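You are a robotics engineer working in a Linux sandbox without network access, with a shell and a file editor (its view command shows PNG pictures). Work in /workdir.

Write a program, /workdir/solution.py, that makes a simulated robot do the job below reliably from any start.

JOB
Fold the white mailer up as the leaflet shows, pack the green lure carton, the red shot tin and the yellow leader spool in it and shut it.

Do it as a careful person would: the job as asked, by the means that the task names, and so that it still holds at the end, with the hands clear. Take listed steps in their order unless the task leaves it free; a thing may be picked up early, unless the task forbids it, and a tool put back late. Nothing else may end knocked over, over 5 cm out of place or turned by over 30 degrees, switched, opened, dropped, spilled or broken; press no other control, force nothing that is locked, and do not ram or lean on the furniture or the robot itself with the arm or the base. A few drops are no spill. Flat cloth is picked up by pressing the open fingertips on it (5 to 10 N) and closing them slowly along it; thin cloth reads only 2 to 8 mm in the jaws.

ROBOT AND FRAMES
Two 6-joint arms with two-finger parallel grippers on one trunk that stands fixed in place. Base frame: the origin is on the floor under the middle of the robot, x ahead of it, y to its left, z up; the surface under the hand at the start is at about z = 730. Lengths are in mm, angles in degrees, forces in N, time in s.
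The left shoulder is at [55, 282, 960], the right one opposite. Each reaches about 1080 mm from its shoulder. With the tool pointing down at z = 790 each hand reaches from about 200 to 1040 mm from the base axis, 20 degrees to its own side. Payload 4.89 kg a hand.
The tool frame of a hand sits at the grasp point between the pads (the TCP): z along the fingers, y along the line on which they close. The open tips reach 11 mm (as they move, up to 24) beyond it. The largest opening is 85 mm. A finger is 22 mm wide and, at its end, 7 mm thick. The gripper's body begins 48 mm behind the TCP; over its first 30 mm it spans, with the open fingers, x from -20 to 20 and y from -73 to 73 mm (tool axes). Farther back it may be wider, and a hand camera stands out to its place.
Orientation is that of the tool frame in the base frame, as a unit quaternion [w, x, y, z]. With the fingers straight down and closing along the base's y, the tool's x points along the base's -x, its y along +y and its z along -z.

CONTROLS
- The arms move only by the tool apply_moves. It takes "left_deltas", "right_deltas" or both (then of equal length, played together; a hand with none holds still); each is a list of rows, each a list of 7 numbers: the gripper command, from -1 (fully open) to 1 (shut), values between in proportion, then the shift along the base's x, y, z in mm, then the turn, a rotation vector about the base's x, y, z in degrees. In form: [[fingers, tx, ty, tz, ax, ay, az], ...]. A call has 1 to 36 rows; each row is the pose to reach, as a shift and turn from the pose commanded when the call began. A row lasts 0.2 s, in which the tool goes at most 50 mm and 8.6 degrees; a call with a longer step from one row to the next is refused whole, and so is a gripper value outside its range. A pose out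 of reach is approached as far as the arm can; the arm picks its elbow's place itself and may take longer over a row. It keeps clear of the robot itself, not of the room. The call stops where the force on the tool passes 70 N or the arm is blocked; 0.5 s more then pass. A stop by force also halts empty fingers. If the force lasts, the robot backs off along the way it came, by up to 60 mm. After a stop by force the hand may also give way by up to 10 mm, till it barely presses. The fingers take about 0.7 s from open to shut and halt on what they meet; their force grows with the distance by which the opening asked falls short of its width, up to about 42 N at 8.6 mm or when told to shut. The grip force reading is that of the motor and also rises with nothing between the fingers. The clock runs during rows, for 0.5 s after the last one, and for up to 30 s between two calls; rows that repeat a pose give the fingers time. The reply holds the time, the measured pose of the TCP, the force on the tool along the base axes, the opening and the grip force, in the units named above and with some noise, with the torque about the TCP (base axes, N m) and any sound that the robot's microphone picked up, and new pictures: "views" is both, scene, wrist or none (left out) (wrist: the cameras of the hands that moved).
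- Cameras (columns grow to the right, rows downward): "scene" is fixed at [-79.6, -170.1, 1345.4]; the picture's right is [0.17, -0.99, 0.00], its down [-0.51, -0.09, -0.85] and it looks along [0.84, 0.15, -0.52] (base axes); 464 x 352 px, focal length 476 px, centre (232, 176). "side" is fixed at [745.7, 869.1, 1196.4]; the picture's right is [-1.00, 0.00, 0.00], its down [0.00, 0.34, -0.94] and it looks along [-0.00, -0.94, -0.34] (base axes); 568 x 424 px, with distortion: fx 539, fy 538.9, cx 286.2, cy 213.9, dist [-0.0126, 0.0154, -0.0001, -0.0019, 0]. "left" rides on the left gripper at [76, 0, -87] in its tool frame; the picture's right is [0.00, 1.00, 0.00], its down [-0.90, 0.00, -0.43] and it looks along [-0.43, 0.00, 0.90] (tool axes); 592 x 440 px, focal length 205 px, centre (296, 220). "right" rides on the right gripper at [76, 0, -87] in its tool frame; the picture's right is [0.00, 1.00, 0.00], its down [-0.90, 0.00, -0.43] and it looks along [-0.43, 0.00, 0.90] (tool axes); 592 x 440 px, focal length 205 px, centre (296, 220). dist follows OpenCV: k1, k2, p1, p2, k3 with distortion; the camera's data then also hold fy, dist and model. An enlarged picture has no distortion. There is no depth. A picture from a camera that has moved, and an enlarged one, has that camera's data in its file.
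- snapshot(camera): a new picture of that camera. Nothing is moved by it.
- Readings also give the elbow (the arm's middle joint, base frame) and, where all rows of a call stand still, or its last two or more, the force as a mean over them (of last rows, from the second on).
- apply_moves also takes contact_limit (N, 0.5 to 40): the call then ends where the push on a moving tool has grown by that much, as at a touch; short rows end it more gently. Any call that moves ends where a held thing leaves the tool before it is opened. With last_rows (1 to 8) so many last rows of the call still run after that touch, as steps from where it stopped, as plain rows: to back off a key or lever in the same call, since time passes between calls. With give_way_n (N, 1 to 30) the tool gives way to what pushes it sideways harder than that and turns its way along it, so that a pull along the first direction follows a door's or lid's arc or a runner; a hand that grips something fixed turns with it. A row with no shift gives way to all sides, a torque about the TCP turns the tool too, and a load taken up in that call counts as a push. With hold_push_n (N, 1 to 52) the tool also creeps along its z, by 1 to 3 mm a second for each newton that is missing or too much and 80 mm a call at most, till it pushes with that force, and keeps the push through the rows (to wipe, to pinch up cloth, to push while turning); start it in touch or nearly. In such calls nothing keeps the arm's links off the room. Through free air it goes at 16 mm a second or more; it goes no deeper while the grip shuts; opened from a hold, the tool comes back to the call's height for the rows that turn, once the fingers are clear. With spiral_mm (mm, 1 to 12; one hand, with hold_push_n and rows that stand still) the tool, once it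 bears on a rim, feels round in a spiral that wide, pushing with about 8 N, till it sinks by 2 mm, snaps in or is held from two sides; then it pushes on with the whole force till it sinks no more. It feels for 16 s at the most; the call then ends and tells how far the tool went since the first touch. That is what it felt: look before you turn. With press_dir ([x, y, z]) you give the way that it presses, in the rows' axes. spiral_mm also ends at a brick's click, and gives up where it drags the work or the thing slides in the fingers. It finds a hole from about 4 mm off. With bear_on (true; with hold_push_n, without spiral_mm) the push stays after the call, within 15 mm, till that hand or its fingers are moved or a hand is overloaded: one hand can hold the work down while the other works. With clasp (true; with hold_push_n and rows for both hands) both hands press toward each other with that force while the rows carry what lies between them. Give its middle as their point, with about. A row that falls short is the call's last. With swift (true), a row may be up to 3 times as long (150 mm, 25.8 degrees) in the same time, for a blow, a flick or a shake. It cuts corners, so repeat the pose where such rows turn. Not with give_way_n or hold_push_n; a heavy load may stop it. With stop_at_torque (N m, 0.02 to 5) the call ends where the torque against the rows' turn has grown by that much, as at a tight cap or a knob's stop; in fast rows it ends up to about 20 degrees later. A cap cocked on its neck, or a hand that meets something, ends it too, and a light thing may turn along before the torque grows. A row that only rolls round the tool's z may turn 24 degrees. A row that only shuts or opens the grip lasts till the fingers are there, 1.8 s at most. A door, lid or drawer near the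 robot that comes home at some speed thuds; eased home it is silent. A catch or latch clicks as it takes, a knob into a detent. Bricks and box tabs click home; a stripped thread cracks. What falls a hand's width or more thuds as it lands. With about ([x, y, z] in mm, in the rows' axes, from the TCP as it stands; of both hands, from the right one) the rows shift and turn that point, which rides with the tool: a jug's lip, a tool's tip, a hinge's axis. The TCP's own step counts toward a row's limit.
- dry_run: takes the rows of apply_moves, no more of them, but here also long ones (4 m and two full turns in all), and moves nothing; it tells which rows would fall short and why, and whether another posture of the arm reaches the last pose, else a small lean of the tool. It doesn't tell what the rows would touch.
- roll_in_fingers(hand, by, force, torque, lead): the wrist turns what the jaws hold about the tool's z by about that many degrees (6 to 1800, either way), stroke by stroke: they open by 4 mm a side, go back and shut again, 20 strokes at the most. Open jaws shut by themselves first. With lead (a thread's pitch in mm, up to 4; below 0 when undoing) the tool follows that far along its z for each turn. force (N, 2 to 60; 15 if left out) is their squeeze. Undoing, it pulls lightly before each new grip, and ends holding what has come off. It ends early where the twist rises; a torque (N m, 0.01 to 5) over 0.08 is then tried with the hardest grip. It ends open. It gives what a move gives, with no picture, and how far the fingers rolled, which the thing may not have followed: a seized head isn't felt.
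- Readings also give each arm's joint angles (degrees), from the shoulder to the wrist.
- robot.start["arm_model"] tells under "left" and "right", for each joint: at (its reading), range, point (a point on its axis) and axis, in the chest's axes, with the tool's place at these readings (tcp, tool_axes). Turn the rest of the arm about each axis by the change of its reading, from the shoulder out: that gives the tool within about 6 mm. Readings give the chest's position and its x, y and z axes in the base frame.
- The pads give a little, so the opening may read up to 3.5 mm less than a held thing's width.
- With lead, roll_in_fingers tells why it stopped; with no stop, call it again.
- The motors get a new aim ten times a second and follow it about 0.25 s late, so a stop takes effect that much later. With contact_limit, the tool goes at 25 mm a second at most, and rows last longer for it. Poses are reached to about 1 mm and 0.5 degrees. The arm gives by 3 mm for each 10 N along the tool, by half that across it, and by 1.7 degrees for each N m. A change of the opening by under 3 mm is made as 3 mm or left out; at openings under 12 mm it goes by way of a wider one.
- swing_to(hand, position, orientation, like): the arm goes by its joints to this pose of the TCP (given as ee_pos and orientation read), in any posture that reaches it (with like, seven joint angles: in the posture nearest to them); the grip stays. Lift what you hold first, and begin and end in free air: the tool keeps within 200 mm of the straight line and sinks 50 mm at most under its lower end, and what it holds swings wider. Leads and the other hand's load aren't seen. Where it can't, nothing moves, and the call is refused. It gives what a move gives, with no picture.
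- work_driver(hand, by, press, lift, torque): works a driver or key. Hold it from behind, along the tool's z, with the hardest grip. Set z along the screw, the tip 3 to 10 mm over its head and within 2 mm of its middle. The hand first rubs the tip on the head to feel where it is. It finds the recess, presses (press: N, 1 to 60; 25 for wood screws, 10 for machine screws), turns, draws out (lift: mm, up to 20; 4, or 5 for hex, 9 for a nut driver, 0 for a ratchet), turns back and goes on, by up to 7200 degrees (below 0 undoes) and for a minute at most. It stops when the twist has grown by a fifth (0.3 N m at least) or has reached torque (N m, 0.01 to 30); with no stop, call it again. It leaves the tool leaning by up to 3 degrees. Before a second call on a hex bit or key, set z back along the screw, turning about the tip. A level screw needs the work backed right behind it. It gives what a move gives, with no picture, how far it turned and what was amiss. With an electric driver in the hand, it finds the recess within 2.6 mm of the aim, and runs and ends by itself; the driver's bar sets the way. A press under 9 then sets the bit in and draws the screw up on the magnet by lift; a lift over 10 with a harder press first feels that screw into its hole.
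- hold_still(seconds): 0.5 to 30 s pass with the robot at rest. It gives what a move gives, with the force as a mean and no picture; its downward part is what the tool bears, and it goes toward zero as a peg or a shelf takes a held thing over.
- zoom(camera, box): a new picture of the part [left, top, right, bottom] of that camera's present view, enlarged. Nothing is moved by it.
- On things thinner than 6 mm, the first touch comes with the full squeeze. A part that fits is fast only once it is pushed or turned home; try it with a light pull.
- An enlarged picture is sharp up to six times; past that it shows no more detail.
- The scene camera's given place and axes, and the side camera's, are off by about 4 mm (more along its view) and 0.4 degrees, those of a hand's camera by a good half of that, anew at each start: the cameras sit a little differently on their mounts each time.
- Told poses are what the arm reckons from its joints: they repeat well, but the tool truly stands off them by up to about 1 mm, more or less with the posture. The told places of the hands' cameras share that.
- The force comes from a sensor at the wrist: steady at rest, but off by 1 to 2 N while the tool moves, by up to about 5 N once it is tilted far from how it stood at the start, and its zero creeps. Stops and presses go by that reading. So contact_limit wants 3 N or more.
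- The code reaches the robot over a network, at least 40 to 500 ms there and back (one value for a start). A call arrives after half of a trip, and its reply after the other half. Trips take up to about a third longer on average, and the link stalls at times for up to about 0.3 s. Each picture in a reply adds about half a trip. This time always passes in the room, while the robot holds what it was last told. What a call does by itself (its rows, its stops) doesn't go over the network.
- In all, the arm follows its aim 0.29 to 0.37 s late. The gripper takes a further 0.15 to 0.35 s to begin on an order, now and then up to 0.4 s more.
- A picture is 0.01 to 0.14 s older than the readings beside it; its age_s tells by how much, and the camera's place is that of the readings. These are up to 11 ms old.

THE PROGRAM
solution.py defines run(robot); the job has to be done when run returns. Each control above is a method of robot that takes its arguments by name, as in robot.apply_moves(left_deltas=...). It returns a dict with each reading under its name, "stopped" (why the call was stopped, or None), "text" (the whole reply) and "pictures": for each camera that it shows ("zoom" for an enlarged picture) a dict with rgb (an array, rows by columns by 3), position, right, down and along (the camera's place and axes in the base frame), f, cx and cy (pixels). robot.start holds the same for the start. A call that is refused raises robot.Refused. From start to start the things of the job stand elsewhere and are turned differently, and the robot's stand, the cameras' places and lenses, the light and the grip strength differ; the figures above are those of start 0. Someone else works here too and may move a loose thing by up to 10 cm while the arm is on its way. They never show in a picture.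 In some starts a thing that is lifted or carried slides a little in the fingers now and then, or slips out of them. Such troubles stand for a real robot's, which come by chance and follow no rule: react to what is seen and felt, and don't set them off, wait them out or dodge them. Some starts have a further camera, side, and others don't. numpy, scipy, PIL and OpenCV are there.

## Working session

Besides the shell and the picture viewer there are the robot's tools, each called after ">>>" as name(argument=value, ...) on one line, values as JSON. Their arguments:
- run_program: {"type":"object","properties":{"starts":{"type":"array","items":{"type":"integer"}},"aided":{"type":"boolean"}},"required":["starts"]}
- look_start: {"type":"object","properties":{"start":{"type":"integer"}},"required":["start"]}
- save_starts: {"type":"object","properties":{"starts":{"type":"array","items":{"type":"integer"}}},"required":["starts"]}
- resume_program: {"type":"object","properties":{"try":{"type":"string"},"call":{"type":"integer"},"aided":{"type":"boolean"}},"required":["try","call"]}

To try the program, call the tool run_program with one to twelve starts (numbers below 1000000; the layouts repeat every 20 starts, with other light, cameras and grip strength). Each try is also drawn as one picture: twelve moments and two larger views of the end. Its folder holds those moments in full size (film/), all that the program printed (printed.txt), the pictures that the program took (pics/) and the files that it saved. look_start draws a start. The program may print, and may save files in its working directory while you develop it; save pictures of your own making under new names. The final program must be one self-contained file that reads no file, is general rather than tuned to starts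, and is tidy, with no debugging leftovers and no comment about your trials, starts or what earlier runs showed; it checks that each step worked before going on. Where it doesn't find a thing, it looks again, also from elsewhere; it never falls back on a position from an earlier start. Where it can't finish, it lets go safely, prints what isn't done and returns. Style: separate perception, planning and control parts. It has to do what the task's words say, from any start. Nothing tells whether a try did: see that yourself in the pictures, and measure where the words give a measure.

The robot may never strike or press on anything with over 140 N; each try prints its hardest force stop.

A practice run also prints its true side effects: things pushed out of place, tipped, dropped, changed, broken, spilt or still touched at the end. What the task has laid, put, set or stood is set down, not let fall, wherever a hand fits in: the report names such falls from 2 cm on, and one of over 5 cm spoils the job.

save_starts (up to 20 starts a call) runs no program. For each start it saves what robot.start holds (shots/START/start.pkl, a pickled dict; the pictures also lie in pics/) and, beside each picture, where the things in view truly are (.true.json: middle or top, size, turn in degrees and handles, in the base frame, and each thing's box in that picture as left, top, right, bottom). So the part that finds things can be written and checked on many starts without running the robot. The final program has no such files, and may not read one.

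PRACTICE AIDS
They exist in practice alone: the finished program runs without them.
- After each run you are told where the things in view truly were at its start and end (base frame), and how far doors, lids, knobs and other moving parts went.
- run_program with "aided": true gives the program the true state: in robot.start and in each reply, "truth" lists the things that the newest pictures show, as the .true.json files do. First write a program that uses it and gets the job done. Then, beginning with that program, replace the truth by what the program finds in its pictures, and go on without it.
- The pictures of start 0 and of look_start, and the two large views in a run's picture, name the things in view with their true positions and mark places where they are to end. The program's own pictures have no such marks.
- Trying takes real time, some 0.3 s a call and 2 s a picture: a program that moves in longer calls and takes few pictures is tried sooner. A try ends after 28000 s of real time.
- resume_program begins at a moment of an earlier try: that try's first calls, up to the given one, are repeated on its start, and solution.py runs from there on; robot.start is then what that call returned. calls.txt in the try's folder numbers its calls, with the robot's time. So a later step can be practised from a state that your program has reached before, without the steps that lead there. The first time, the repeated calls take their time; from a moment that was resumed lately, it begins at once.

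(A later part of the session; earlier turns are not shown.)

>>> run_program(starts=[21,46,51,53,54,56,57,59], aided=true)

```text
start 21: the program ran to its end; ended at 403 s after 195 calls; force stops 0; side effects: none; picture: runs/054_start21/film.png
truly, at the start (base frame, mm): white mailer middle [587.0, -100.0, 731.0], turned -142.0 degrees; green lure carton middle [795.0, 124.0, 738.0], turned -48.0 degrees; white mailer inside top [590.0, -103.0, 733.0], turned -142.0 degrees; red shot tin middle [840.0, 220.0, 738.0], turned -64.0 degrees; yellow leader spool middle [948.0, 307.0, 738.0], turned 15.0 degrees; white mailer right lid wing middle [612.0, -303.0, 731.0], turned to 0.0 degrees (shut 90.0, open 0.0); white mailer lid middle [695.0, -237.0, 731.0], turned to -0.0 degrees (shut 90.0, open 0.0); white mailer right back ear middle [550.0, -239.0, 731.0], turned to 0.0 degrees (shut 90.0, open 0.0); white mailer back wall middle [642.0, -169.0, 731.0], turned to -0.0 degrees (shut 90.0, open 0.0); white mailer tuck flap middle [746.0, -303.0, 731.0], turned to -0.0 degrees (shut 90.0, open 0.0); white mailer right outer wall middle [489.0, -177.0, 731.0], turned to -0.0 degrees (shut 90.0, open 0.0); white mailer left front ear middle [625.0, 39.0, 731.0], turned to -0.0 degrees (shut 90.0, open 0.0); white mailer left lid wing middle [778.0, -173.0, 731.0], turned to 0.0 degrees (shut 90.0, open 0.0); white mailer right wall top middle [461.0, -198.0, 731.0], turned to 0.0 degrees (shut 90.0, open 0.0); white mailer right inner wall middle [434.0, -219.0, 731.0], turned to 0.0 degrees (shut 90.0, open 0.0); white mailer left back ear middle [731.0, -97.0, 731.0], turned to 0.0 degrees (shut 90.0, open 0.0)
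truly, at the end (base frame, mm): white mailer middle [562.0, -70.0, 731.0], turned -143.0 degrees; green lure carton middle [563.0, -67.0, 741.0], turned -143.0 degrees; white mailer inside top [564.0, -74.0, 733.0], turned -143.0 degrees; red shot tin middle [559.0, -72.0, 758.0], turned -143.0 degrees; yellow leader spool middle [562.0, -71.0, 774.0], turned 53.0 degrees; white mailer left wall top middle [633.0, -15.0, 794.0], turned to 91.1 degrees (shut 90.0, open 0.0); white mailer right wall top middle [490.0, -125.0, 794.0], turned to 91.1 degrees (shut 90.0, open 0.0); white mailer left front ear middle [614.0, 10.0, 762.0], turned to 89.5 degrees (shut 90.0, open 0.0); white mailer left lid wing middle [626.0, -22.0, 769.0], turned to 94.1 degrees (shut 90.0, open 0.0); white mailer left outer wall middle [636.0, -13.0, 763.0], turned to 89.6 degrees (shut 90.0, open 0.0); white mailer left inner wall middle [630.0, -18.0, 763.0], turned to 88.3 degrees (shut 90.0, open 0.0); white mailer right back ear middle [509.0, -150.0, 761.0], turned to 89.5 degrees (shut 90.0, open 0.0); white mailer right outer wall middle [487.0, -127.0, 763.0], turned to 89.6 degrees (shut 90.0, open 0.0); white mailer right lid wing middle [498.0, -120.0, 769.0], turned to 94.2 degrees (shut 90.0, open 0.0); white mailer right inner wall middle [493.0, -123.0, 763.0], turned to 88.3 degrees (shut 90.0, open 0.0); white mailer left back ear middle [652.0, -40.0, 761.0], turned to 89.5 degrees (shut 90.0, open 0.0)
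truly, parts that move: white mailer right lid wing turns from 90 (shut) to 0 (open) degrees: 0 at the start, 0 to 94.4 on the way, 94.2 at the end; white mailer lid turns from 90 (shut) to 0 (open) degrees: -0 at the start, -76.7 to 91.2 on the way, 91.2 at the end; white mailer right back ear turns from 90 (shut) to 0 (open) degrees: 0 at the start, -74.7 to 92.5 on the way, 89.5 at the end; white mailer back wall turns from 90 (shut) to 0 (open) degrees: -0 at the start, -0.1 to 162 on the way, 91.2 at the end; white mailer tuck flap turns from 90 (shut) to 0 (open) degrees: -0 at the start, -0 to 112.7 on the way, 88.4 at the end; white mailer right outer wall turns from 90 (shut) to 0 (open) degrees: -0 at the start, -0 to 90.5 on the way, 89.6 at the end; white mailer left front ear turns from 90 (shut) to 0 (open) degrees: -0 at the start, -0 to 90 on the way, 89.5 at the end; white mailer left lid wing turns from 90 (shut) to 0 (open) degrees: 0 at the start, 0 to 94.5 on the way, 94.1 at the end
0@0 1@6 2@17 3@26 4@42 5@48 6@58 7@67 8@73 9@84 10@95 11@116 12@137 13@158 14@172 15@181 16@187
END 195 401.9

start 46: the program ran to its end; ended at 363 s after 194 calls; force stops 0; side effects: none; picture: runs/054_start46/film.png
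truly, at the start (base frame, mm): white mailer middle [536.0, -49.0, 731.0], turned -147.0 degrees; green lure carton middle [803.0, 215.0, 738.0], turned -46.0 degrees; white mailer inside top [538.0, -52.0, 733.0], turned -147.0 degrees; red shot tin middle [685.0, 237.0, 738.0], turned -153.0 degrees; yellow leader spool middle [613.0, 178.0, 738.0], turned 153.0 degrees; white mailer right back ear middle [487.0, -184.0, 731.0], turned to 0.0 degrees (shut 90.0, open 0.0); white mailer right lid wing middle [543.0, -253.0, 731.0], turned to 0.0 degrees (shut 90.0, open 0.0); white mailer back wall middle [584.0, -123.0, 731.0], turned to -0.0 degrees (shut 90.0, open 0.0); white mailer lid middle [631.0, -195.0, 731.0], turned to -0.0 degrees (shut 90.0, open 0.0); white mailer right outer wall middle [431.0, -117.0, 731.0], turned to -0.0 degrees (shut 90.0, open 0.0); white mailer right wall top middle [402.0, -136.0, 731.0], turned to 0.0 degrees (shut 90.0, open 0.0); white mailer right inner wall middle [373.0, -155.0, 731.0], turned to 0.0 degrees (shut 90.0, open 0.0); white mailer tuck flap middle [676.0, -265.0, 731.0], turned to -0.0 degrees (shut 90.0, open 0.0); white mailer left lid wing middle [720.0, -138.0, 731.0], turned to 0.0 degrees (shut 90.0, open 0.0); white mailer left back ear middle [680.0, -59.0, 731.0], turned to 0.0 degrees (shut 90.0, open 0.0); white mailer right front ear middle [393.0, -39.0, 731.0], turned to -0.0 degrees (shut 90.0, open 0.0)
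truly, at the end (base frame, mm): white mailer middle [458.0, -33.0, 731.0], turned -147.0 degrees; green lure carton middle [456.0, -33.0, 741.0], turned -147.0 degrees; white mailer inside top [460.0, -37.0, 733.0], turned -147.0 degrees; red shot tin middle [460.0, -31.0, 758.0], turned -146.0 degrees; yellow leader spool middle [458.0, -34.0, 774.0], turned -174.0 degrees; white mailer left wall top middle [533.0, 16.0, 794.0], turned to 91.2 degrees (shut 90.0, open 0.0); white mailer right wall top middle [382.0, -83.0, 795.0], turned to 90.0 degrees (shut 90.0, open 0.0); white mailer left front ear middle [516.0, 43.0, 762.0], turned to 89.5 degrees (shut 90.0, open 0.0); white mailer left lid wing middle [525.0, 10.0, 770.0], turned to 94.1 degrees (shut 90.0, open 0.0); white mailer left outer wall middle [536.0, 18.0, 763.0], turned to 89.6 degrees (shut 90.0, open 0.0); white mailer left inner wall middle [530.0, 14.0, 763.0], turned to 88.1 degrees (shut 90.0, open 0.0); white mailer right back ear middle [399.0, -108.0, 761.0], turned to 89.5 degrees (shut 90.0, open 0.0); white mailer right outer wall middle [379.0, -84.0, 763.0], turned to 89.6 degrees (shut 90.0, open 0.0); white mailer right lid wing middle [391.0, -78.0, 769.0], turned to 94.1 degrees (shut 90.0, open 0.0); white mailer right inner wall middle [385.0, -81.0, 764.0], turned to 89.4 degrees (shut 90.0, open 0.0); white mailer left back ear middle [550.0, -10.0, 761.0], turned to 89.5 degrees (shut 90.0, open 0.0)
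truly, parts that move: white mailer right back ear turns from 90 (shut) to 0 (open) degrees: 0 at the start, -72.2 to 91.9 on the way, 89.5 at the end; white mailer right lid wing turns from 90 (shut) to 0 (open) degrees: 0 at the start, 0 to 94.4 on the way, 94.1 at the end; white mailer back wall turns from 90 (shut) to 0 (open) degrees: -0 at the start, -0 to 161.5 on the way, 91.1 at the end; white mailer lid turns from 90 (shut) to 0 (open) degrees: -0 at the start, -76.6 to 90.7 on the way, 90.7 at the end; white mailer right outer wall turns from 90 (shut) to 0 (open) degrees: -0 at the start, -0 to 90.5 on the way, 89.6 at the end; white mailer right wall top turns from 90 (shut) to 0 (open) degrees: 0 at the start, 0 to 93 on the way, 90 at the end; white mailer right inner wall turns from 90 (shut) to 0 (open) degrees: 0 at the start, 0 to 106.4 on the way, 89.4 at the end; white mailer tuck flap turns from 90 (shut) to 0 (open) degrees: -0 at the start, -0 to 114.3 on the way, 88.9 at the end
0@0 1@6 2@17 3@26 4@41 5@50 6@59 7@68 8@77 9@86 10@94 11@115 12@136 13@157 14@171 15@180 16@186
END 194 362.9

start 51: the program ran to its end; ended at 431 s after 196 calls; force stops 0; side effects: none; picture: runs/054_start51/film.png
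truly, at the start (base frame, mm): white mailer middle [607.0, -209.0, 731.0], turned -155.0 degrees; green lure carton middle [774.0, 14.0, 738.0], turned -100.0 degrees; white mailer inside top [609.0, -212.0, 733.0], turned -155.0 degrees; red shot tin middle [856.0, 138.0, 738.0], turned 104.0 degrees; yellow leader spool middle [942.0, 86.0, 738.0], turned 101.0 degrees; white mailer right back ear middle [540.0, -336.0, 731.0], turned to 0.0 degrees (shut 90.0, open 0.0); white mailer back wall middle [645.0, -289.0, 731.0], turned to -0.0 degrees (shut 90.0, open 0.0); white mailer right lid wing middle [586.0, -412.0, 731.0], turned to 0.0 degrees (shut 90.0, open 0.0); white mailer lid middle [682.0, -367.0, 731.0], turned to -0.0 degrees (shut 90.0, open 0.0); white mailer right outer wall middle [494.0, -262.0, 731.0], turned to -0.0 degrees (shut 90.0, open 0.0); white mailer left front ear middle [675.0, -82.0, 731.0], turned to -0.0 degrees (shut 90.0, open 0.0); white mailer right wall top middle [463.0, -277.0, 731.0], turned to 0.0 degrees (shut 90.0, open 0.0); white mailer right inner wall middle [432.0, -291.0, 731.0], turned to 0.0 degrees (shut 90.0, open 0.0); white mailer tuck flap middle [717.0, -442.0, 731.0], turned to -0.0 degrees (shut 90.0, open 0.0); white mailer left back ear middle [748.0, -238.0, 731.0], turned to 0.0 degrees (shut 90.0, open 0.0); white mailer left lid wing middle [777.0, -322.0, 731.0], turned to 0.0 degrees (shut 90.0, open 0.0)
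truly, at the end (base frame, mm): white mailer middle [565.0, -176.0, 731.0], turned -137.0 degrees; green lure carton middle [565.0, -175.0, 741.0], turned -137.0 degrees; white mailer inside top [568.0, -179.0, 733.0], turned -137.0 degrees; red shot tin middle [563.0, -178.0, 758.0], turned 43.0 degrees; yellow leader spool middle [567.0, -175.0, 774.0], turned 144.0 degrees; white mailer left wall top middle [631.0, -115.0, 794.0], turned to 93.3 degrees (shut 90.0, open 0.0); white mailer right wall top middle [499.0, -238.0, 795.0], turned to 87.3 degrees (shut 90.0, open 0.0); white mailer left front ear middle [609.0, -92.0, 762.0], turned to 89.5 degrees (shut 90.0, open 0.0); white mailer left lid wing middle [624.0, -122.0, 769.0], turned to 94.2 degrees (shut 90.0, open 0.0); white mailer left outer wall middle [633.0, -113.0, 763.0], turned to 89.6 degrees (shut 90.0, open 0.0); white mailer left inner wall middle [628.0, -118.0, 763.0], turned to 86.0 degrees (shut 90.0, open 0.0); white mailer right back ear middle [520.0, -260.0, 761.0], turned to 89.5 degrees (shut 90.0, open 0.0); white mailer right outer wall middle [496.0, -240.0, 763.0], turned to 89.6 degrees (shut 90.0, open 0.0); white mailer right lid wing middle [507.0, -232.0, 769.0], turned to 94.0 degrees (shut 90.0, open 0.0); white mailer left back ear middle [652.0, -138.0, 761.0], turned to 89.5 degrees (shut 90.0, open 0.0); white mailer right inner wall middle [502.0, -235.0, 764.0], turned to 92.0 degrees (shut 90.0, open 0.0)
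truly, parts that move: white mailer right back ear turns from 90 (shut) to 0 (open) degrees: 0 at the start, -75.2 to 91.4 on the way, 89.5 at the end; white mailer back wall turns from 90 (shut) to 0 (open) degrees: -0 at the start, -0.1 to 162.2 on the way, 91.2 at the end; white mailer right lid wing turns from 90 (shut) to 0 (open) degrees: 0 at the start, 0 to 94.3 on the way, 94 at the end; white mailer lid turns from 90 (shut) to 0 (open) degrees: -0 at the start, -77 to 90.9 on the way, 90.9 at the end; white mailer right outer wall turns from 90 (shut) to 0 (open) degrees: -0 at the start, -0 to 90.4 on the way, 89.6 at the end; white mailer left front ear turns from 90 (shut) to 0 (open) degrees: -0 at the start, -0 to 91 on the way, 89.5 at the end; white mailer right wall top turns from 90 (shut) to 0 (open) degrees: 0 at the start, 0 to 98.8 on the way, 87.3 at the end; white mailer right inner wall turns from 90 (shut) to 0 (open) degrees: 0 at the start, 0 to 106.5 on the way, 92 at the end
   look26 reckon[ 0.8 -0.7 -0.1] | vision[ 1.1 -0.4 -0.3] ba31(31) a0.85
0@0 1@6 2@17 3@26 4@39 5@48 6@57 7@66 8@75 9@85 10@96 11@117 12@138 13@159 14@173 15@182 16@188
END 196 429.6

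start 53: the program ran to its end; ended at 425 s after 218 calls; force stops 1, the hardest at 70 N; side effects: none; picture: runs/054_start53/film.png
truly, at the start (base frame, mm): white mailer middle [610.0, -49.0, 731.0], turned -146.0 degrees; green lure carton middle [904.0, 83.0, 738.0], turned 41.0 degrees; white mailer inside top [612.0, -53.0, 733.0], turned -146.0 degrees; red shot tin middle [937.0, 296.0, 738.0], turned 56.0 degrees; yellow leader spool middle [870.0, 205.0, 738.0], turned -94.0 degrees; white mailer back wall middle [659.0, -122.0, 731.0], turned to -0.0 degrees (shut 90.0, open 0.0); white mailer right back ear middle [564.0, -186.0, 731.0], turned to 0.0 degrees (shut 90.0, open 0.0); white mailer right lid wing middle [621.0, -253.0, 731.0], turned to 0.0 degrees (shut 90.0, open 0.0); white mailer lid middle [708.0, -193.0, 731.0], turned to -0.0 degrees (shut 90.0, open 0.0); white mailer right outer wall middle [506.0, -120.0, 731.0], turned to -0.0 degrees (shut 90.0, open 0.0); white mailer tuck flap middle [755.0, -262.0, 731.0], turned to -0.0 degrees (shut 90.0, open 0.0); white mailer right wall top middle [478.0, -140.0, 731.0], turned to 0.0 degrees (shut 90.0, open 0.0); white mailer left lid wing middle [795.0, -134.0, 731.0], turned to 0.0 degrees (shut 90.0, open 0.0); white mailer left back ear middle [753.0, -56.0, 731.0], turned to 0.0 degrees (shut 90.0, open 0.0); white mailer right inner wall middle [449.0, -159.0, 731.0], turned to 0.0 degrees (shut 90.0, open 0.0); white mailer left front ear middle [656.0, 87.0, 731.0], turned to -0.0 degrees (shut 90.0, open 0.0)
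truly, at the end (base frame, mm): white mailer middle [607.0, -21.0, 731.0], turned -147.0 degrees; green lure carton middle [607.0, -20.0, 741.0], turned 34.0 degrees; white mailer inside top [609.0, -24.0, 733.0], turned -147.0 degrees; red shot tin middle [610.0, -19.0, 758.0], turned 34.0 degrees; yellow leader spool middle [608.0, -22.0, 774.0], turned -61.0 degrees; white mailer left wall top middle [683.0, 29.0, 795.0], turned to 85.4 degrees (shut 90.0, open 0.0); white mailer right wall top middle [532.0, -70.0, 794.0], turned to 91.5 degrees (shut 90.0, open 0.0); white mailer left front ear middle [665.0, 55.0, 762.0], turned to 89.5 degrees (shut 90.0, open 0.0); white mailer left lid wing middle [675.0, 23.0, 770.0], turned to 94.2 degrees (shut 90.0, open 0.0); white mailer left outer wall middle [685.0, 31.0, 763.0], turned to 89.6 degrees (shut 90.0, open 0.0); white mailer left inner wall middle [679.0, 27.0, 764.0], turned to 94.0 degrees (shut 90.0, open 0.0); white mailer right back ear middle [549.0, -96.0, 761.0], turned to 89.5 degrees (shut 90.0, open 0.0); white mailer right outer wall middle [529.0, -72.0, 763.0], turned to 89.6 degrees (shut 90.0, open 0.0); white mailer right lid wing middle [540.0, -65.0, 769.0], turned to 94.1 degrees (shut 90.0, open 0.0); white mailer left back ear middle [699.0, 3.0, 761.0], turned to 89.5 degrees (shut 90.0, open 0.0); white mailer right inner wall middle [535.0, -68.0, 763.0], turned to 87.8 degrees (shut 90.0, open 0.0)
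truly, parts that move: white mailer back wall turns from 90 (shut) to 0 (open) degrees: -0 at the start, -0.1 to 162.3 on the way, 91.2 at the end; white mailer right back ear turns from 90 (shut) to 0 (open) degrees: 0 at the start, -75.4 to 92.5 on the way, 89.5 at the end; white mailer right lid wing turns from 90 (shut) to 0 (open) degrees: 0 at the start, 0 to 94.4 on the way, 94.1 at the end; white mailer lid turns from 90 (shut) to 0 (open) degrees: -0 at the start, -78 to 90.7 on the way, 90.7 at the end; white mailer right outer wall turns from 90 (shut) to 0 (open) degrees: -0 at the start, -0 to 90.5 on the way, 89.6 at the end; white mailer tuck flap turns from 90 (shut) to 0 (open) degrees: -0 at the start, -0 to 113.1 on the way, 89 at the end; white mailer right wall top turns from 90 (shut) to 0 (open) degrees: 0 at the start, -0.1 to 98.2 on the way, 91.5 at the end; white mailer left lid wing turns from 90 (shut) to 0 (open) degrees: 0 at the start, 0 to 94.6 on the way, 94.2 at the end
   !31 stopped in row 11 (right hand): the force on the tool passed its limit at 70 N (the readings are from after the stop); the commanded pose is now the measured one
FAILED raising the back wall 31 Failure('an arm could not follow its path') ['raise_back:1426', 'move:1721', 'move:1230', 'move:1167']
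   now [0.2 1.6 0.1] ba67 li4 tu2 fr65 [3.2, 9.9]
   look40 reckon[ 7.8 27.1  5.4] | vision[-0.1  1.5  0.2] ba41(nan) fr51(nan) a0.88
0@0 1@6 2@17 3@26 4@60 5@66 6@76 7@85 8@94 9@103 10@111 11@139 12@160 13@181 14@195 15@204 16@210
END 218 424.2

start 54: the program ran to its end; ended at 414 s after 207 calls; force stops 0; side effects: none; picture: runs/054_start54/film.png
truly, at the start (base frame, mm): white mailer middle [618.0, -161.0, 731.0], turned -135.0 degrees; green lure carton middle [806.0, 38.0, 738.0], turned 153.0 degrees; white mailer inside top [620.0, -163.0, 733.0], turned -135.0 degrees; red shot tin middle [847.0, 122.0, 738.0], turned 144.0 degrees; yellow leader spool middle [879.0, 205.0, 738.0], turned 151.0 degrees; white mailer right back ear middle [599.0, -303.0, 731.0], turned to 0.0 degrees (shut 90.0, open 0.0); white mailer back wall middle [680.0, -222.0, 731.0], turned to -0.0 degrees (shut 90.0, open 0.0); white mailer right lid wing middle [668.0, -358.0, 731.0], turned to 0.0 degrees (shut 90.0, open 0.0); white mailer lid middle [742.0, -283.0, 731.0], turned to -0.0 degrees (shut 90.0, open 0.0); white mailer right outer wall middle [530.0, -250.0, 731.0], turned to -0.0 degrees (shut 90.0, open 0.0); white mailer right wall top middle [506.0, -275.0, 731.0], turned to 0.0 degrees (shut 90.0, open 0.0); white mailer right inner wall middle [482.0, -299.0, 731.0], turned to 0.0 degrees (shut 90.0, open 0.0); white mailer tuck flap middle [801.0, -341.0, 731.0], turned to -0.0 degrees (shut 90.0, open 0.0); white mailer left back ear middle [760.0, -139.0, 731.0], turned to 0.0 degrees (shut 90.0, open 0.0); white mailer left lid wing middle [816.0, -208.0, 731.0], turned to 0.0 degrees (shut 90.0, open 0.0); white mailer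 right front ear middle [475.0, -182.0, 731.0], turned to -0.0 degrees (shut 90.0, open 0.0)
truly, at the end (base frame, mm): white mailer middle [571.0, -110.0, 731.0], turned -135.0 degrees; green lure carton middle [572.0, -109.0, 741.0], turned -135.0 degrees; white mailer inside top [574.0, -112.0, 733.0], turned -135.0 degrees; red shot tin middle [569.0, -112.0, 758.0], turned 45.0 degrees; yellow leader spool middle [572.0, -111.0, 774.0], turned -163.0 degrees; white mailer left wall top middle [634.0, -45.0, 795.0], turned to 82.9 degrees (shut 90.0, open 0.0); white mailer right wall top middle [508.0, -174.0, 794.0], turned to 91.7 degrees (shut 90.0, open 0.0); white mailer left front ear middle [612.0, -23.0, 762.0], turned to 89.5 degrees (shut 90.0, open 0.0); white mailer left lid wing middle [628.0, -53.0, 769.0], turned to 94.2 degrees (shut 90.0, open 0.0); white mailer left outer wall middle [637.0, -43.0, 763.0], turned to 89.6 degrees (shut 90.0, open 0.0); white mailer left inner wall middle [632.0, -48.0, 764.0], turned to 96.4 degrees (shut 90.0, open 0.0); white mailer right back ear middle [530.0, -195.0, 761.0], turned to 89.5 degrees (shut 90.0, open 0.0); white mailer right outer wall middle [506.0, -176.0, 763.0], turned to 89.6 degrees (shut 90.0, open 0.0); white mailer right lid wing middle [515.0, -167.0, 769.0], turned to 94.0 degrees (shut 90.0, open 0.0); white mailer right inner wall middle [511.0, -171.0, 763.0], turned to 87.7 degrees (shut 90.0, open 0.0); white mailer left back ear middle [656.0, -67.0, 761.0], turned to 89.5 degrees (shut 90.0, open 0.0)
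truly, parts that move: white mailer right back ear turns from 90 (shut) to 0 (open) degrees: 0 at the start, -76.6 to 92.4 on the way, 89.5 at the end; white mailer back wall turns from 90 (shut) to 0 (open) degrees: -0 at the start, -0.1 to 162.6 on the way, 91.2 at the end; white mailer right lid wing turns from 90 (shut) to 0 (open) degrees: 0 at the start, 0 to 94.3 on the way, 94 at the end; white mailer lid turns from 90 (shut) to 0 (open) degrees: -0 at the start, -78 to 91 on the way, 91 at the end; white mailer right outer wall turns from 90 (shut) to 0 (open) degrees: -0 at the start, -0 to 90.5 on the way, 89.6 at the end; white mailer right wall top turns from 90 (shut) to 0 (open) degrees: 0 at the start, 0 to 98.8 on the way, 91.7 at the end; white mailer right inner wall turns from 90 (shut) to 0 (open) degrees: 0 at the start, 0 to 102.4 on the way, 87.7 at the end; white mailer tuck flap turns from 90 (shut) to 0 (open) degrees: -0 at the start, -0 to 115 on the way, 88.6 at the end
   !102 stopped in row 8 (left hand): the held thing left the tool; the commanded pose is now the measured one
FAILED packing the green lure carton 102 Failure('it slipped from the fingers') ['<lambda>:1219', 'pack:1566', 'carry:1552']
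   now [-0.3  1.4  0.3] RBE90 RO90 RT92 RI87 LBE90 LT83 LO90 LI96 LFE90 [27.2, 85.2]
0@0 1@6 2@17 3@26 4@42 5@48 6@58 7@67 8@73 9@82 10@90 11@128 12@149 13@170 14@184 15@193 16@199
END 207 412.8

start 56: the program ran to its end; ended at 361 s after 198 calls; force stops 0; side effects: none; picture: runs/054_start56/film.png
truly, at the start (base frame, mm): white mailer middle [498.0, -184.0, 731.0], turned -158.0 degrees; green lure carton middle [610.0, 15.0, 738.0], turned -131.0 degrees; white mailer inside top [499.0, -188.0, 733.0], turned -158.0 degrees; red shot tin middle [722.0, 102.0, 738.0], turned 96.0 degrees; yellow leader spool middle [762.0, -38.0, 738.0], turned 145.0 degrees; white mailer left lid wing middle [661.0, -306.0, 731.0], turned to 0.0 degrees (shut 90.0, open 0.0); white mailer left back ear middle [637.0, -221.0, 731.0], turned to 0.0 degrees (shut 90.0, open 0.0); white mailer lid middle [564.0, -346.0, 731.0], turned to -0.0 degrees (shut 90.0, open 0.0); white mailer back wall middle [531.0, -266.0, 731.0], turned to -0.0 degrees (shut 90.0, open 0.0); white mailer tuck flap middle [595.0, -423.0, 731.0], turned to -0.0 degrees (shut 90.0, open 0.0); white mailer left outer wall middle [614.0, -137.0, 731.0], turned to -0.0 degrees (shut 90.0, open 0.0); white mailer left wall top middle [646.0, -124.0, 731.0], turned to 0.0 degrees (shut 90.0, open 0.0); white mailer left inner wall middle [678.0, -111.0, 731.0], turned to 0.0 degrees (shut 90.0, open 0.0); white mailer right lid wing middle [467.0, -386.0, 731.0], turned to 0.0 degrees (shut 90.0, open 0.0); white mailer right back ear middle [424.0, -308.0, 731.0], turned to 0.0 degrees (shut 90.0, open 0.0); leaflet middle [887.0, -121.0, 863.0], turned -134.0 degrees
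truly, at the end (base frame, mm): white mailer middle [508.0, -127.0, 731.0], turned -145.0 degrees; green lure carton middle [509.0, -125.0, 741.0], turned -145.0 degrees; white mailer inside top [510.0, -130.0, 733.0], turned -145.0 degrees; red shot tin middle [507.0, -127.0, 758.0], turned 36.0 degrees; yellow leader spool middle [510.0, -127.0, 774.0], turned -179.0 degrees; white mailer left wall top middle [582.0, -75.0, 794.0], turned to 92.1 degrees (shut 90.0, open 0.0); white mailer right wall top middle [435.0, -179.0, 794.0], turned to 92.1 degrees (shut 90.0, open 0.0); white mailer left front ear middle [563.0, -49.0, 762.0], turned to 89.5 degrees (shut 90.0, open 0.0); white mailer left lid wing middle [574.0, -81.0, 770.0], turned to 94.2 degrees (shut 90.0, open 0.0); white mailer left outer wall middle [584.0, -73.0, 763.0], turned to 89.6 degrees (shut 90.0, open 0.0); white mailer left inner wall middle [578.0, -77.0, 763.0], turned to 87.2 degrees (shut 90.0, open 0.0); white mailer right back ear middle [453.0, -205.0, 761.0], turned to 89.5 degrees (shut 90.0, open 0.0); white mailer right outer wall middle [432.0, -181.0, 763.0], turned to 89.6 degrees (shut 90.0, open 0.0); white mailer right lid wing middle [443.0, -174.0, 770.0], turned to 94.1 degrees (shut 90.0, open 0.0); white mailer left back ear middle [599.0, -100.0, 761.0], turned to 89.5 degrees (shut 90.0, open 0.0); white mailer right inner wall middle [438.0, -177.0, 763.0], turned to 87.3 degrees (shut 90.0, open 0.0)
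truly, parts that move: white mailer left lid wing turns from 90 (shut) to 0 (open) degrees: 0 at the start, 0 to 94.6 on the way, 94.2 at the end; white mailer left back ear turns from 90 (shut) to 0 (open) degrees: 0 at the start, -74.2 to 93.7 on the way, 89.5 at the end; white mailer lid turns from 90 (shut) to 0 (open) degrees: -0 at the start, -77.3 to 90.6 on the way, 90.6 at the end; white mailer back wall turns from 90 (shut) to 0 (open) degrees: -0 at the start, -0.1 to 162.1 on the way, 91.2 at the end; white mailer tuck flap turns from 90 (shut) to 0 (open) degrees: -0 at the start, -0 to 114.4 on the way, 89 at the end; white mailer left outer wall turns from 90 (shut) to 0 (open) degrees: -0 at the start, -0 to 90.4 on the way, 89.6 at the end; white mailer left wall top turns from 90 (shut) to 0 (open) degrees: 0 at the start, -1 to 99.1 on the way, 92.1 at the end; white mailer left inner wall turns from 90 (shut) to 0 (open) degrees: 0 at the start, -0.8 to 107.2 on the way, 87.2 at the end
0@0 1@6 2@17 3@26 4@41 5@50 6@60 7@69 8@78 9@87 10@98 11@119 12@140 13@161 14@175 15@184 16@190
END 198 360.8

start 57: the program ran to its end; ended at 391 s after 198 calls; force stops 0; side effects: none; picture: runs/054_start57/film.png
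truly, at the start (base frame, mm): white mailer middle [523.0, -174.0, 731.0], turned -132.0 degrees; green lure carton middle [794.0, -34.0, 738.0], turned -55.0 degrees; white mailer inside top [526.0, -177.0, 733.0], turned -132.0 degrees; red shot tin middle [855.0, 63.0, 738.0], turned 169.0 degrees; yellow leader spool middle [825.0, 154.0, 738.0], turned -43.0 degrees; white mailer lid middle [653.0, -290.0, 731.0], turned to -0.0 degrees (shut 90.0, open 0.0); white mailer tuck flap middle [715.0, -344.0, 731.0], turned to -0.0 degrees (shut 90.0, open 0.0); white mailer right lid wing middle [584.0, -369.0, 731.0], turned to 0.0 degrees (shut 90.0, open 0.0); white mailer back wall middle [589.0, -232.0, 731.0], turned to -0.0 degrees (shut 90.0, open 0.0); white mailer left lid wing middle [723.0, -211.0, 731.0], turned to 0.0 degrees (shut 90.0, open 0.0); white mailer right back ear middle [511.0, -317.0, 731.0], turned to 0.0 degrees (shut 90.0, open 0.0); white mailer left back ear middle [664.0, -145.0, 731.0], turned to 0.0 degrees (shut 90.0, open 0.0); white mailer right outer wall middle [440.0, -267.0, 731.0], turned to -0.0 degrees (shut 90.0, open 0.0); white mailer right wall top middle [417.0, -293.0, 731.0], turned to 0.0 degrees (shut 90.0, open 0.0); white mailer left outer wall middle [606.0, -80.0, 731.0], turned to -0.0 degrees (shut 90.0, open 0.0); white mailer right inner wall middle [394.0, -319.0, 731.0], turned to 0.0 degrees (shut 90.0, open 0.0)
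truly, at the end (base frame, mm): white mailer middle [533.0, -161.0, 731.0], turned -145.0 degrees; green lure carton middle [535.0, -158.0, 741.0], turned -146.0 degrees; white mailer inside top [536.0, -164.0, 733.0], turned -145.0 degrees; red shot tin middle [535.0, -158.0, 758.0], turned -147.0 degrees; yellow leader spool middle [534.0, -159.0, 774.0], turned -8.0 degrees; white mailer left wall top middle [608.0, -110.0, 794.0], turned to 91.7 degrees (shut 90.0, open 0.0); white mailer right wall top middle [459.0, -212.0, 795.0], turned to 89.7 degrees (shut 90.0, open 0.0); white mailer left front ear middle [590.0, -83.0, 762.0], turned to 89.5 degrees (shut 90.0, open 0.0); white mailer left lid wing middle [600.0, -116.0, 770.0], turned to 94.1 degrees (shut 90.0, open 0.0); white mailer left outer wall middle [610.0, -108.0, 763.0], turned to 89.6 degrees (shut 90.0, open 0.0); white mailer left inner wall middle [604.0, -112.0, 763.0], turned to 87.6 degrees (shut 90.0, open 0.0); white mailer right back ear middle [477.0, -237.0, 761.0], turned to 89.5 degrees (shut 90.0, open 0.0); white mailer right outer wall middle [456.0, -214.0, 763.0], turned to 89.6 degrees (shut 90.0, open 0.0); white mailer right lid wing middle [467.0, -207.0, 770.0], turned to 94.0 degrees (shut 90.0, open 0.0); white mailer right inner wall middle [462.0, -210.0, 764.0], turned to 89.7 degrees (shut 90.0, open 0.0); white mailer left back ear middle [625.0, -135.0, 761.0], turned to 89.5 degrees (shut 90.0, open 0.0)
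truly, parts that move: white mailer lid turns from 90 (shut) to 0 (open) degrees: -0 at the start, -76.8 to 90.5 on the way, 90.5 at the end; white mailer tuck flap turns from 90 (shut) to 0 (open) degrees: -0 at the start, -0 to 113.5 on the way, 89.1 at the end; white mailer right lid wing turns from 90 (shut) to 0 (open) degrees: 0 at the start, 0 to 94.2 on the way, 94 at the end; white mailer back wall turns from 90 (shut) to 0 (open) degrees: -0 at the start, -0.1 to 162.1 on the way, 91.2 at the end; white mailer left lid wing turns from 90 (shut) to 0 (open) degrees: 0 at the start, 0 to 94.4 on the way, 94.1 at the end; white mailer right back ear turns from 90 (shut) to 0 (open) degrees: 0 at the start, -75.3 to 92.3 on the way, 89.5 at the end; white mailer left back ear turns from 90 (shut) to 0 (open) degrees: 0 at the start, -75.3 to 92.6 on the way, 89.5 at the end; white mailer right outer wall turns from 90 (shut) to 0 (open) degrees: -0 at the start, -0 to 90.4 on the way, 89.6 at the end
   look41 reckon[-0.1 -0.9  0.2] | vision[ 0.5 -1.  -0.2] ba85(86) li-31(-38) a0.89
   look44 reckon[ 0.2 -0.6 -0.2] | vision[-0.1 -0.5 -0.1] ba84(85) li-30(-38) a0.91
0@0 1@6 2@17 3@26 4@41 5@50 6@59 7@68 8@77 9@87 10@98 11@119 12@140 13@161 14@175 15@184 16@190
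END 198 390.1

start 59: the program ran to its end; ended at 389 s after 195 calls; force stops 0; side effects: none; picture: runs/054_start59/film.png
truly, at the start (base frame, mm): white mailer middle [545.0, -108.0, 731.0], turned -129.0 degrees; green lure carton middle [793.0, 98.0, 738.0], turned -3.0 degrees; white mailer inside top [548.0, -110.0, 733.0], turned -129.0 degrees; red shot tin middle [862.0, 244.0, 738.0], turned -48.0 degrees; yellow leader spool middle [756.0, 233.0, 738.0], turned -101.0 degrees; white mailer back wall middle [614.0, -163.0, 731.0], turned to -0.0 degrees (shut 90.0, open 0.0); white mailer right outer wall middle [467.0, -205.0, 731.0], turned to -0.0 degrees (shut 90.0, open 0.0); white mailer right back ear middle [541.0, -252.0, 731.0], turned to 0.0 degrees (shut 90.0, open 0.0); white mailer right wall top middle [445.0, -233.0, 731.0], turned to 0.0 degrees (shut 90.0, open 0.0); white mailer front wall middle [477.0, -53.0, 731.0], turned to 0.0 degrees (shut 90.0, open 0.0); white mailer right front ear middle [406.0, -143.0, 731.0], turned to -0.0 degrees (shut 90.0, open 0.0); white mailer right inner wall middle [424.0, -259.0, 731.0], turned to 0.0 degrees (shut 90.0, open 0.0); white mailer lid middle [682.0, -217.0, 731.0], turned to -0.0 degrees (shut 90.0, open 0.0); white mailer right lid wing middle [616.0, -299.0, 731.0], turned to 0.0 degrees (shut 90.0, open 0.0); white mailer left back ear middle [685.0, -72.0, 731.0], turned to 0.0 degrees (shut 90.0, open 0.0); white mailer left outer wall middle [623.0, -10.0, 731.0], turned to -0.0 degrees (shut 90.0, open 0.0)
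truly, at the end (base frame, mm): white mailer middle [498.0, -34.0, 731.0], turned -137.0 degrees; green lure carton middle [498.0, -34.0, 741.0], turned 44.0 degrees; red shot tin middle [497.0, -34.0, 758.0], turned -137.0 degrees; yellow leader spool middle [498.0, -33.0, 774.0], turned -62.0 degrees; white mailer left wall top middle [564.0, 28.0, 795.0], turned to 88.7 degrees (shut 90.0, open 0.0); white mailer right wall top middle [433.0, -96.0, 794.0], turned to 91.0 degrees (shut 90.0, open 0.0); white mailer left front ear middle [542.0, 51.0, 762.0], turned to 89.5 degrees (shut 90.0, open 0.0); white mailer left lid wing middle [557.0, 21.0, 769.0], turned to 94.3 degrees (shut 90.0, open 0.0); white mailer left outer wall middle [566.0, 30.0, 763.0], turned to 89.6 degrees (shut 90.0, open 0.0); white mailer left inner wall middle [561.0, 25.0, 764.0], turned to 90.7 degrees (shut 90.0, open 0.0); white mailer right back ear middle [454.0, -118.0, 761.0], turned to 89.5 degrees (shut 90.0, open 0.0); white mailer right outer wall middle [431.0, -98.0, 763.0], turned to 89.6 degrees (shut 90.0, open 0.0); white mailer right lid wing middle [441.0, -90.0, 769.0], turned to 94.0 degrees (shut 90.0, open 0.0); white mailer right inner wall middle [436.0, -93.0, 763.0], turned to 88.3 degrees (shut 90.0, open 0.0); white mailer left back ear middle [585.0, 6.0, 761.0], turned to 89.5 degrees (shut 90.0, open 0.0); white mailer right front ear middle [411.0, -73.0, 762.0], turned to 89.5 degrees (shut 90.0, open 0.0)
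truly, parts that move: white mailer back wall turns from 90 (shut) to 0 (open) degrees: -0 at the start, -0.1 to 161.6 on the way, 91.2 at the end; white mailer right outer wall turns from 90 (shut) to 0 (open) degrees: -0 at the start, -0 to 90.5 on the way, 89.6 at the end; white mailer right back ear turns from 90 (shut) to 0 (open) degrees: 0 at the start, -73 to 92.8 on the way, 89.5 at the end; white mailer right wall top turns from 90 (shut) to 0 (open) degrees: 0 at the start, 0 to 97.6 on the way, 91 at the end; white mailer front wall turns from 90 (shut) to 0 (open) degrees: 0 at the start, 0 to 91 on the way, 89.2 at the end; white mailer right front ear turns from 90 (shut) to 0 (open) degrees: -0 at the start, -0 to 91.9 on the way, 89.5 at the end; white mailer right inner wall turns from 90 (shut) to 0 (open) degrees: 0 at the start, 0 to 106.2 on the way, 88.3 at the end; white mailer lid turns from 90 (shut) to 0 (open) degrees: -0 at the start, -76.6 to 90.9 on the way, 90.9 at the end
   look91 reckon[-1.5  0.8  0.2] | vision[-2.2  0.4  0.2] li-31(-37) a0.81
0@0 1@6 2@17 3@26 4@41 5@50 6@59 7@68 8@74 9@84 10@95 11@116 12@137 13@158 14@172 15@181 16@187
END 195 388.3
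```

```bash
cd /workdir; cp -r src tmp/src_054; sed -n '/--- 2/,/--- 4/p' runs/054_start53/moves.txt | cut -c1-200 | sed -n '6,22p'; ls runs/054_start53/pics | head -40 | grep png | tr '\n' ' '; for s in 53 54 21 51; do sed -n '/--- 8/,/--- 9/p' runs/054_start$s/moves.txt | tail -5 | cut -d'|' -f1; done
```

```text
24 t51.6 l [-30.4 -55.2  30.8] e[-0.4  1.2  0.8] F[-1.2 -0.4  4.4] w2.9 | r*[180.2  40.5 169.7] e[ 0.2  0.5 -0.3] F[-0.1  0.6  0.1] w85.1
   look26 reckon[ 1.5 -1.2  0. ] | vision[0.1 1.4 0. ] ba39(39) a0.88 || ba39 fr90
--- 3 raising the back wall
27 t54.2 l*[-28.8 -66.6  31. ] e[-0.2  0.5  1. ] F[ 1.3 -0.5  7. ] w3.2 | r*[180.   33.1 170.3] e[0.  1.1 0.3] F[-0.2  0.1  0.3] w85.1
   look29 reckon[-0.3  1.7  0. ] | vision[-0.1  1.2  0. ] ba39(39) a0.91 || ba39 fr90
   slide [ 0. -8.  0.]
30 t57.8 l*[-29.6 -69.5  28. ] e[-0.8  0.9  1.6] F[ 0.9 -0.5  8.5] w3.2 | r*[ 34.5 273.2 100.6] e[-0.5  0.6  0.4] F[-0.1 -0.1  0.1] w0.0
   !31 stopped in row 11 (right hand): the force on the tool passed its limit at 70 N (the readings are from after the stop); the commanded pose is now the measured one
31 t60.6 l [-29.5 -70.2  28.2] e[-0.7  0.2  1.8] F[ 0.6 -1.5  2.9] w3.2 | r*[ 33.7 136.  164. ] e[0. 0. 0.] F[-0.5  2.1  1.5] w9.9
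36 t66.2 l*[-28.7 -58.9  31. ] e[-0.1  0.2  1. ] F[-2.1 -1.7  6.1] w2.9 | r [ 34.5 157.6 202.3] e[ 0.1 -0.1 -0.1] F[-0.3  1.2 -0.7] w32.0
38 t73.7 l*[-150.3  -50.4  170.9] e[-0.3 -0.4  0.9] F[ 0.2  0.1 -0.1] w84.8 | r*[179.6  40.1 170.1] e[-0.4  0.1  0.1] F[-0.4  0.3  0. ] w85.1
   look40 reckon[ 7.8 27.1  5.4] | vision[-0.1  1.5  0.2] ba41(nan) fr51(nan) a0.88 || 
41 t77.1 l*[-150.1  -50.3  170.2] e[-0.1 -0.3  0.2] F[0.7 0.2 0.6] w84.8 | r*[179.5  39.2 170. ] e[-0.5 -0.8  0. ] F[-0.2  0.5  0.2] w85.1
   look43 reckon[-0.1  1.5  0.2] | vision[-0.2  1.5  0.2] ba41(nan) fr50(nan) a0.94 || 
44 t84.0 l*[-30.  -56.7  31.3] e[ 0.  -0.3  1.3] F[-0.8 -0.7  2.7] w2.9 | r [179.6  39.4 169.9] e[-0.4 -0.6 -0.1] F[-0.  -0.1  0. ] w85.1
45 t85.8 l*[-28.6 -40.4  30.5] e[-0.6  0.   0.5] F[-0.1 -0.3  2.1] w2.9 | r*[181.9  55.8 169.6] e[-0.1 -0.2 -0.4] F[-0.3  0.1  0.2] w85.1
   look47 reckon[ 0.5 -0.5 -0.3] | vision[-0.4  1.6  0.1] ba39(39) a0.90 || ba39 fr89
000_left.png 000_right.png 000_scene.png 000_side.png 003_left.png 004_right.png 006_left.png 007_right.png 010_left.png 011_right.png 014_left.png 033_left.png 034_right.png 036_left.png 037_right.png 041_scene.png 042_left.png 043_right.png 050_left.png 051_right.png 99 t220.9 l*[-90.1   0.   30.1] e[-0.5  0.   2. ] F[ 3.7 -0.4  2.6] w13.6 
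   !100 click, click
100 t224.2 l*[-90.3   1.   14.1] e[-0.3  1.   5.1] F[ 4.4  1.4 10.2] w9.6 
101 t227.7 l*[-91.5  -0.1  67.2] e[-1.5 -0.1  0.2] F[0.  0.6 0.3] w0.0 
--- 9 setting the tray ready
78 t189.3 l*[-89.5  -0.5  31.1] e[ 0.1 -0.5  3. ] F[ 4.7 -0.7  2.6] w13.3 
   !79 click, click
79 t192.6 l*[-89.4   0.5  14.8] e[0.6 0.5 5.8] F[5.6 1.3 9.3] w9.2 
80 t196.1 l*[-90.9  -0.6  68.3] e[-0.9 -0.6  1.3] F[0.1 0.1 0.8] w0.0 
--- 9 setting the tray ready
80 t188.8 l*[-90.2   0.   28.4] e[-0.7  0.   0.3] F[-1.4  0.5  0.7] w12.2 
   !81 click, click
81 t192.1 l*[-89.5   2.1  19. ] e[ 0.5  2.1 10. ] F[ 3.5 -1.6 20.7] w9.3 
82 t195.5 l*[-89.8   0.4  67.5] e[0.2 0.4 0.5] F[ 1.1  0.7 -0.2] w0.0 
--- 9 setting the tray ready
81 t208.0 l*[-89.4   0.1  30.1] e[0.2 0.1 2. ] F[-0.6  0.1  4.2] w15.6 
   !82 click, click
82 t211.4 l*[-90.2   1.   15. ] e[-0.2  1.   6. ] F[-1.  -1.2 10.9] w9.7 
83 t215.3 l*[-89.8   0.2  66.7] e[ 0.2  0.2 -0.3] F[-0.  -0.6 -0.2] w0.0 
--- 9 setting the tray ready
```

```bash
cd /workdir; python3 -c "
from PIL import Image
a=[Image.open(f'runs/054_start53/pics/{n}.png').convert('RGB').resize((592,440)) for n in ('041_scene','042_left','043_right')]
o=Image.new('RGB',(1776,440)); [o.paste(x,(592*i,0)) for i,x in enumerate(a)]; o.save('tmp/o.jpg',quality=88)"; for r in runs/054* runs/050*; do echo $r $(sed -n '/--- 3/,/--- 4/p' $r/moves.txt | grep -v look | grep 'r\*\[ 2[0-9]\.\| r\*\[ 3[0-9]\.' | head -2 | cut -d'|' -f2); done
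```

```text
runs/054_start21 r*[ 34.8 271.7 101.8] e[-0.2 -0.3 0.7] F[ 1.1 0.6 -0.3] w0.0
runs/054_start46 r*[ 34.1 272.1 101. ] e[-0.9 -0.1 0.2] F[0.4 0.1 0.4] w0.0
runs/054_start51 r*[ 34.9 288. 68.9] e[-0.1 -0.6 0. ] F[ 0.4 0.5 -0.1] w0.0
runs/054_start53 r*[ 34.5 273.2 100.6] e[-0.5 0.6 0.4] F[-0.1 -0.1 0.1] w0.0 r*[ 33.7 136. 164. ] e[0. 0. 0.] F[-0.5 2.1 1.5] w9.9
runs/054_start54 r*[ 34.9 272.5 100.5] e[-0.1 0.1 -0.1] F[ 0.4 -0.1 0.2] w0.0
runs/054_start56 r*[ 34.4 271.8 101.3] e[-0.6 -0.1 -0. ] F[ 0.3 -0.6 -0.3] w0.0
runs/054_start57 r*[ 35.3 272.9 99.6] e[ 0.3 -0.2 0.3] F[0.4 0. 0.2] w0.0
runs/054_start59 r*[ 34.8 272.8 99.5] e[-0.2 -0.1 -0.2] F[ 0.9 0. -0.1] w0.0
runs/050_start21 r*[ 34.8 272.9 100.1] e[-0.2 0.3 -0.1] F[ 0.4 0.2 -0.5] w0.0
runs/050_start22 r*[ 34.4 273.3 99.2] e[-0.6 -0.2 0.5] F[ 0.6 0.2 -0.4] w0.0
runs/050_start25 r*[ 35.4 273.1 100.1] e[0.4 0.3 0.1] F[-0.9 0.4 -0.1] w0.0
runs/050_start27 r*[ 36. 273.1 100. ] e[ 1. 0.5 -0.1] F[0.4 0.1 0.7] w0.0
runs/050_start28 r*[ 34.7 272.9 99.2] e[-0.3 0. -0.5] F[ 0.1 -0.6 0.6] w0.0
runs/050_start29 r*[ 35. 273.2 98.1] e[ 0. -0.1 -0.8] F[0.1 0.4 0.1] w0.0
runs/050_start30 r*[ 34.8 273.1 99. ] e[-0.2 -0.1 -0.2] F[0.3 0.1 0.2] w0.0
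runs/050_start38 r*[ 34.4 273.5 99.3] e[-0.6 0.2 0.3] F[ 0.1 -0.1 0.2] w0.0
```

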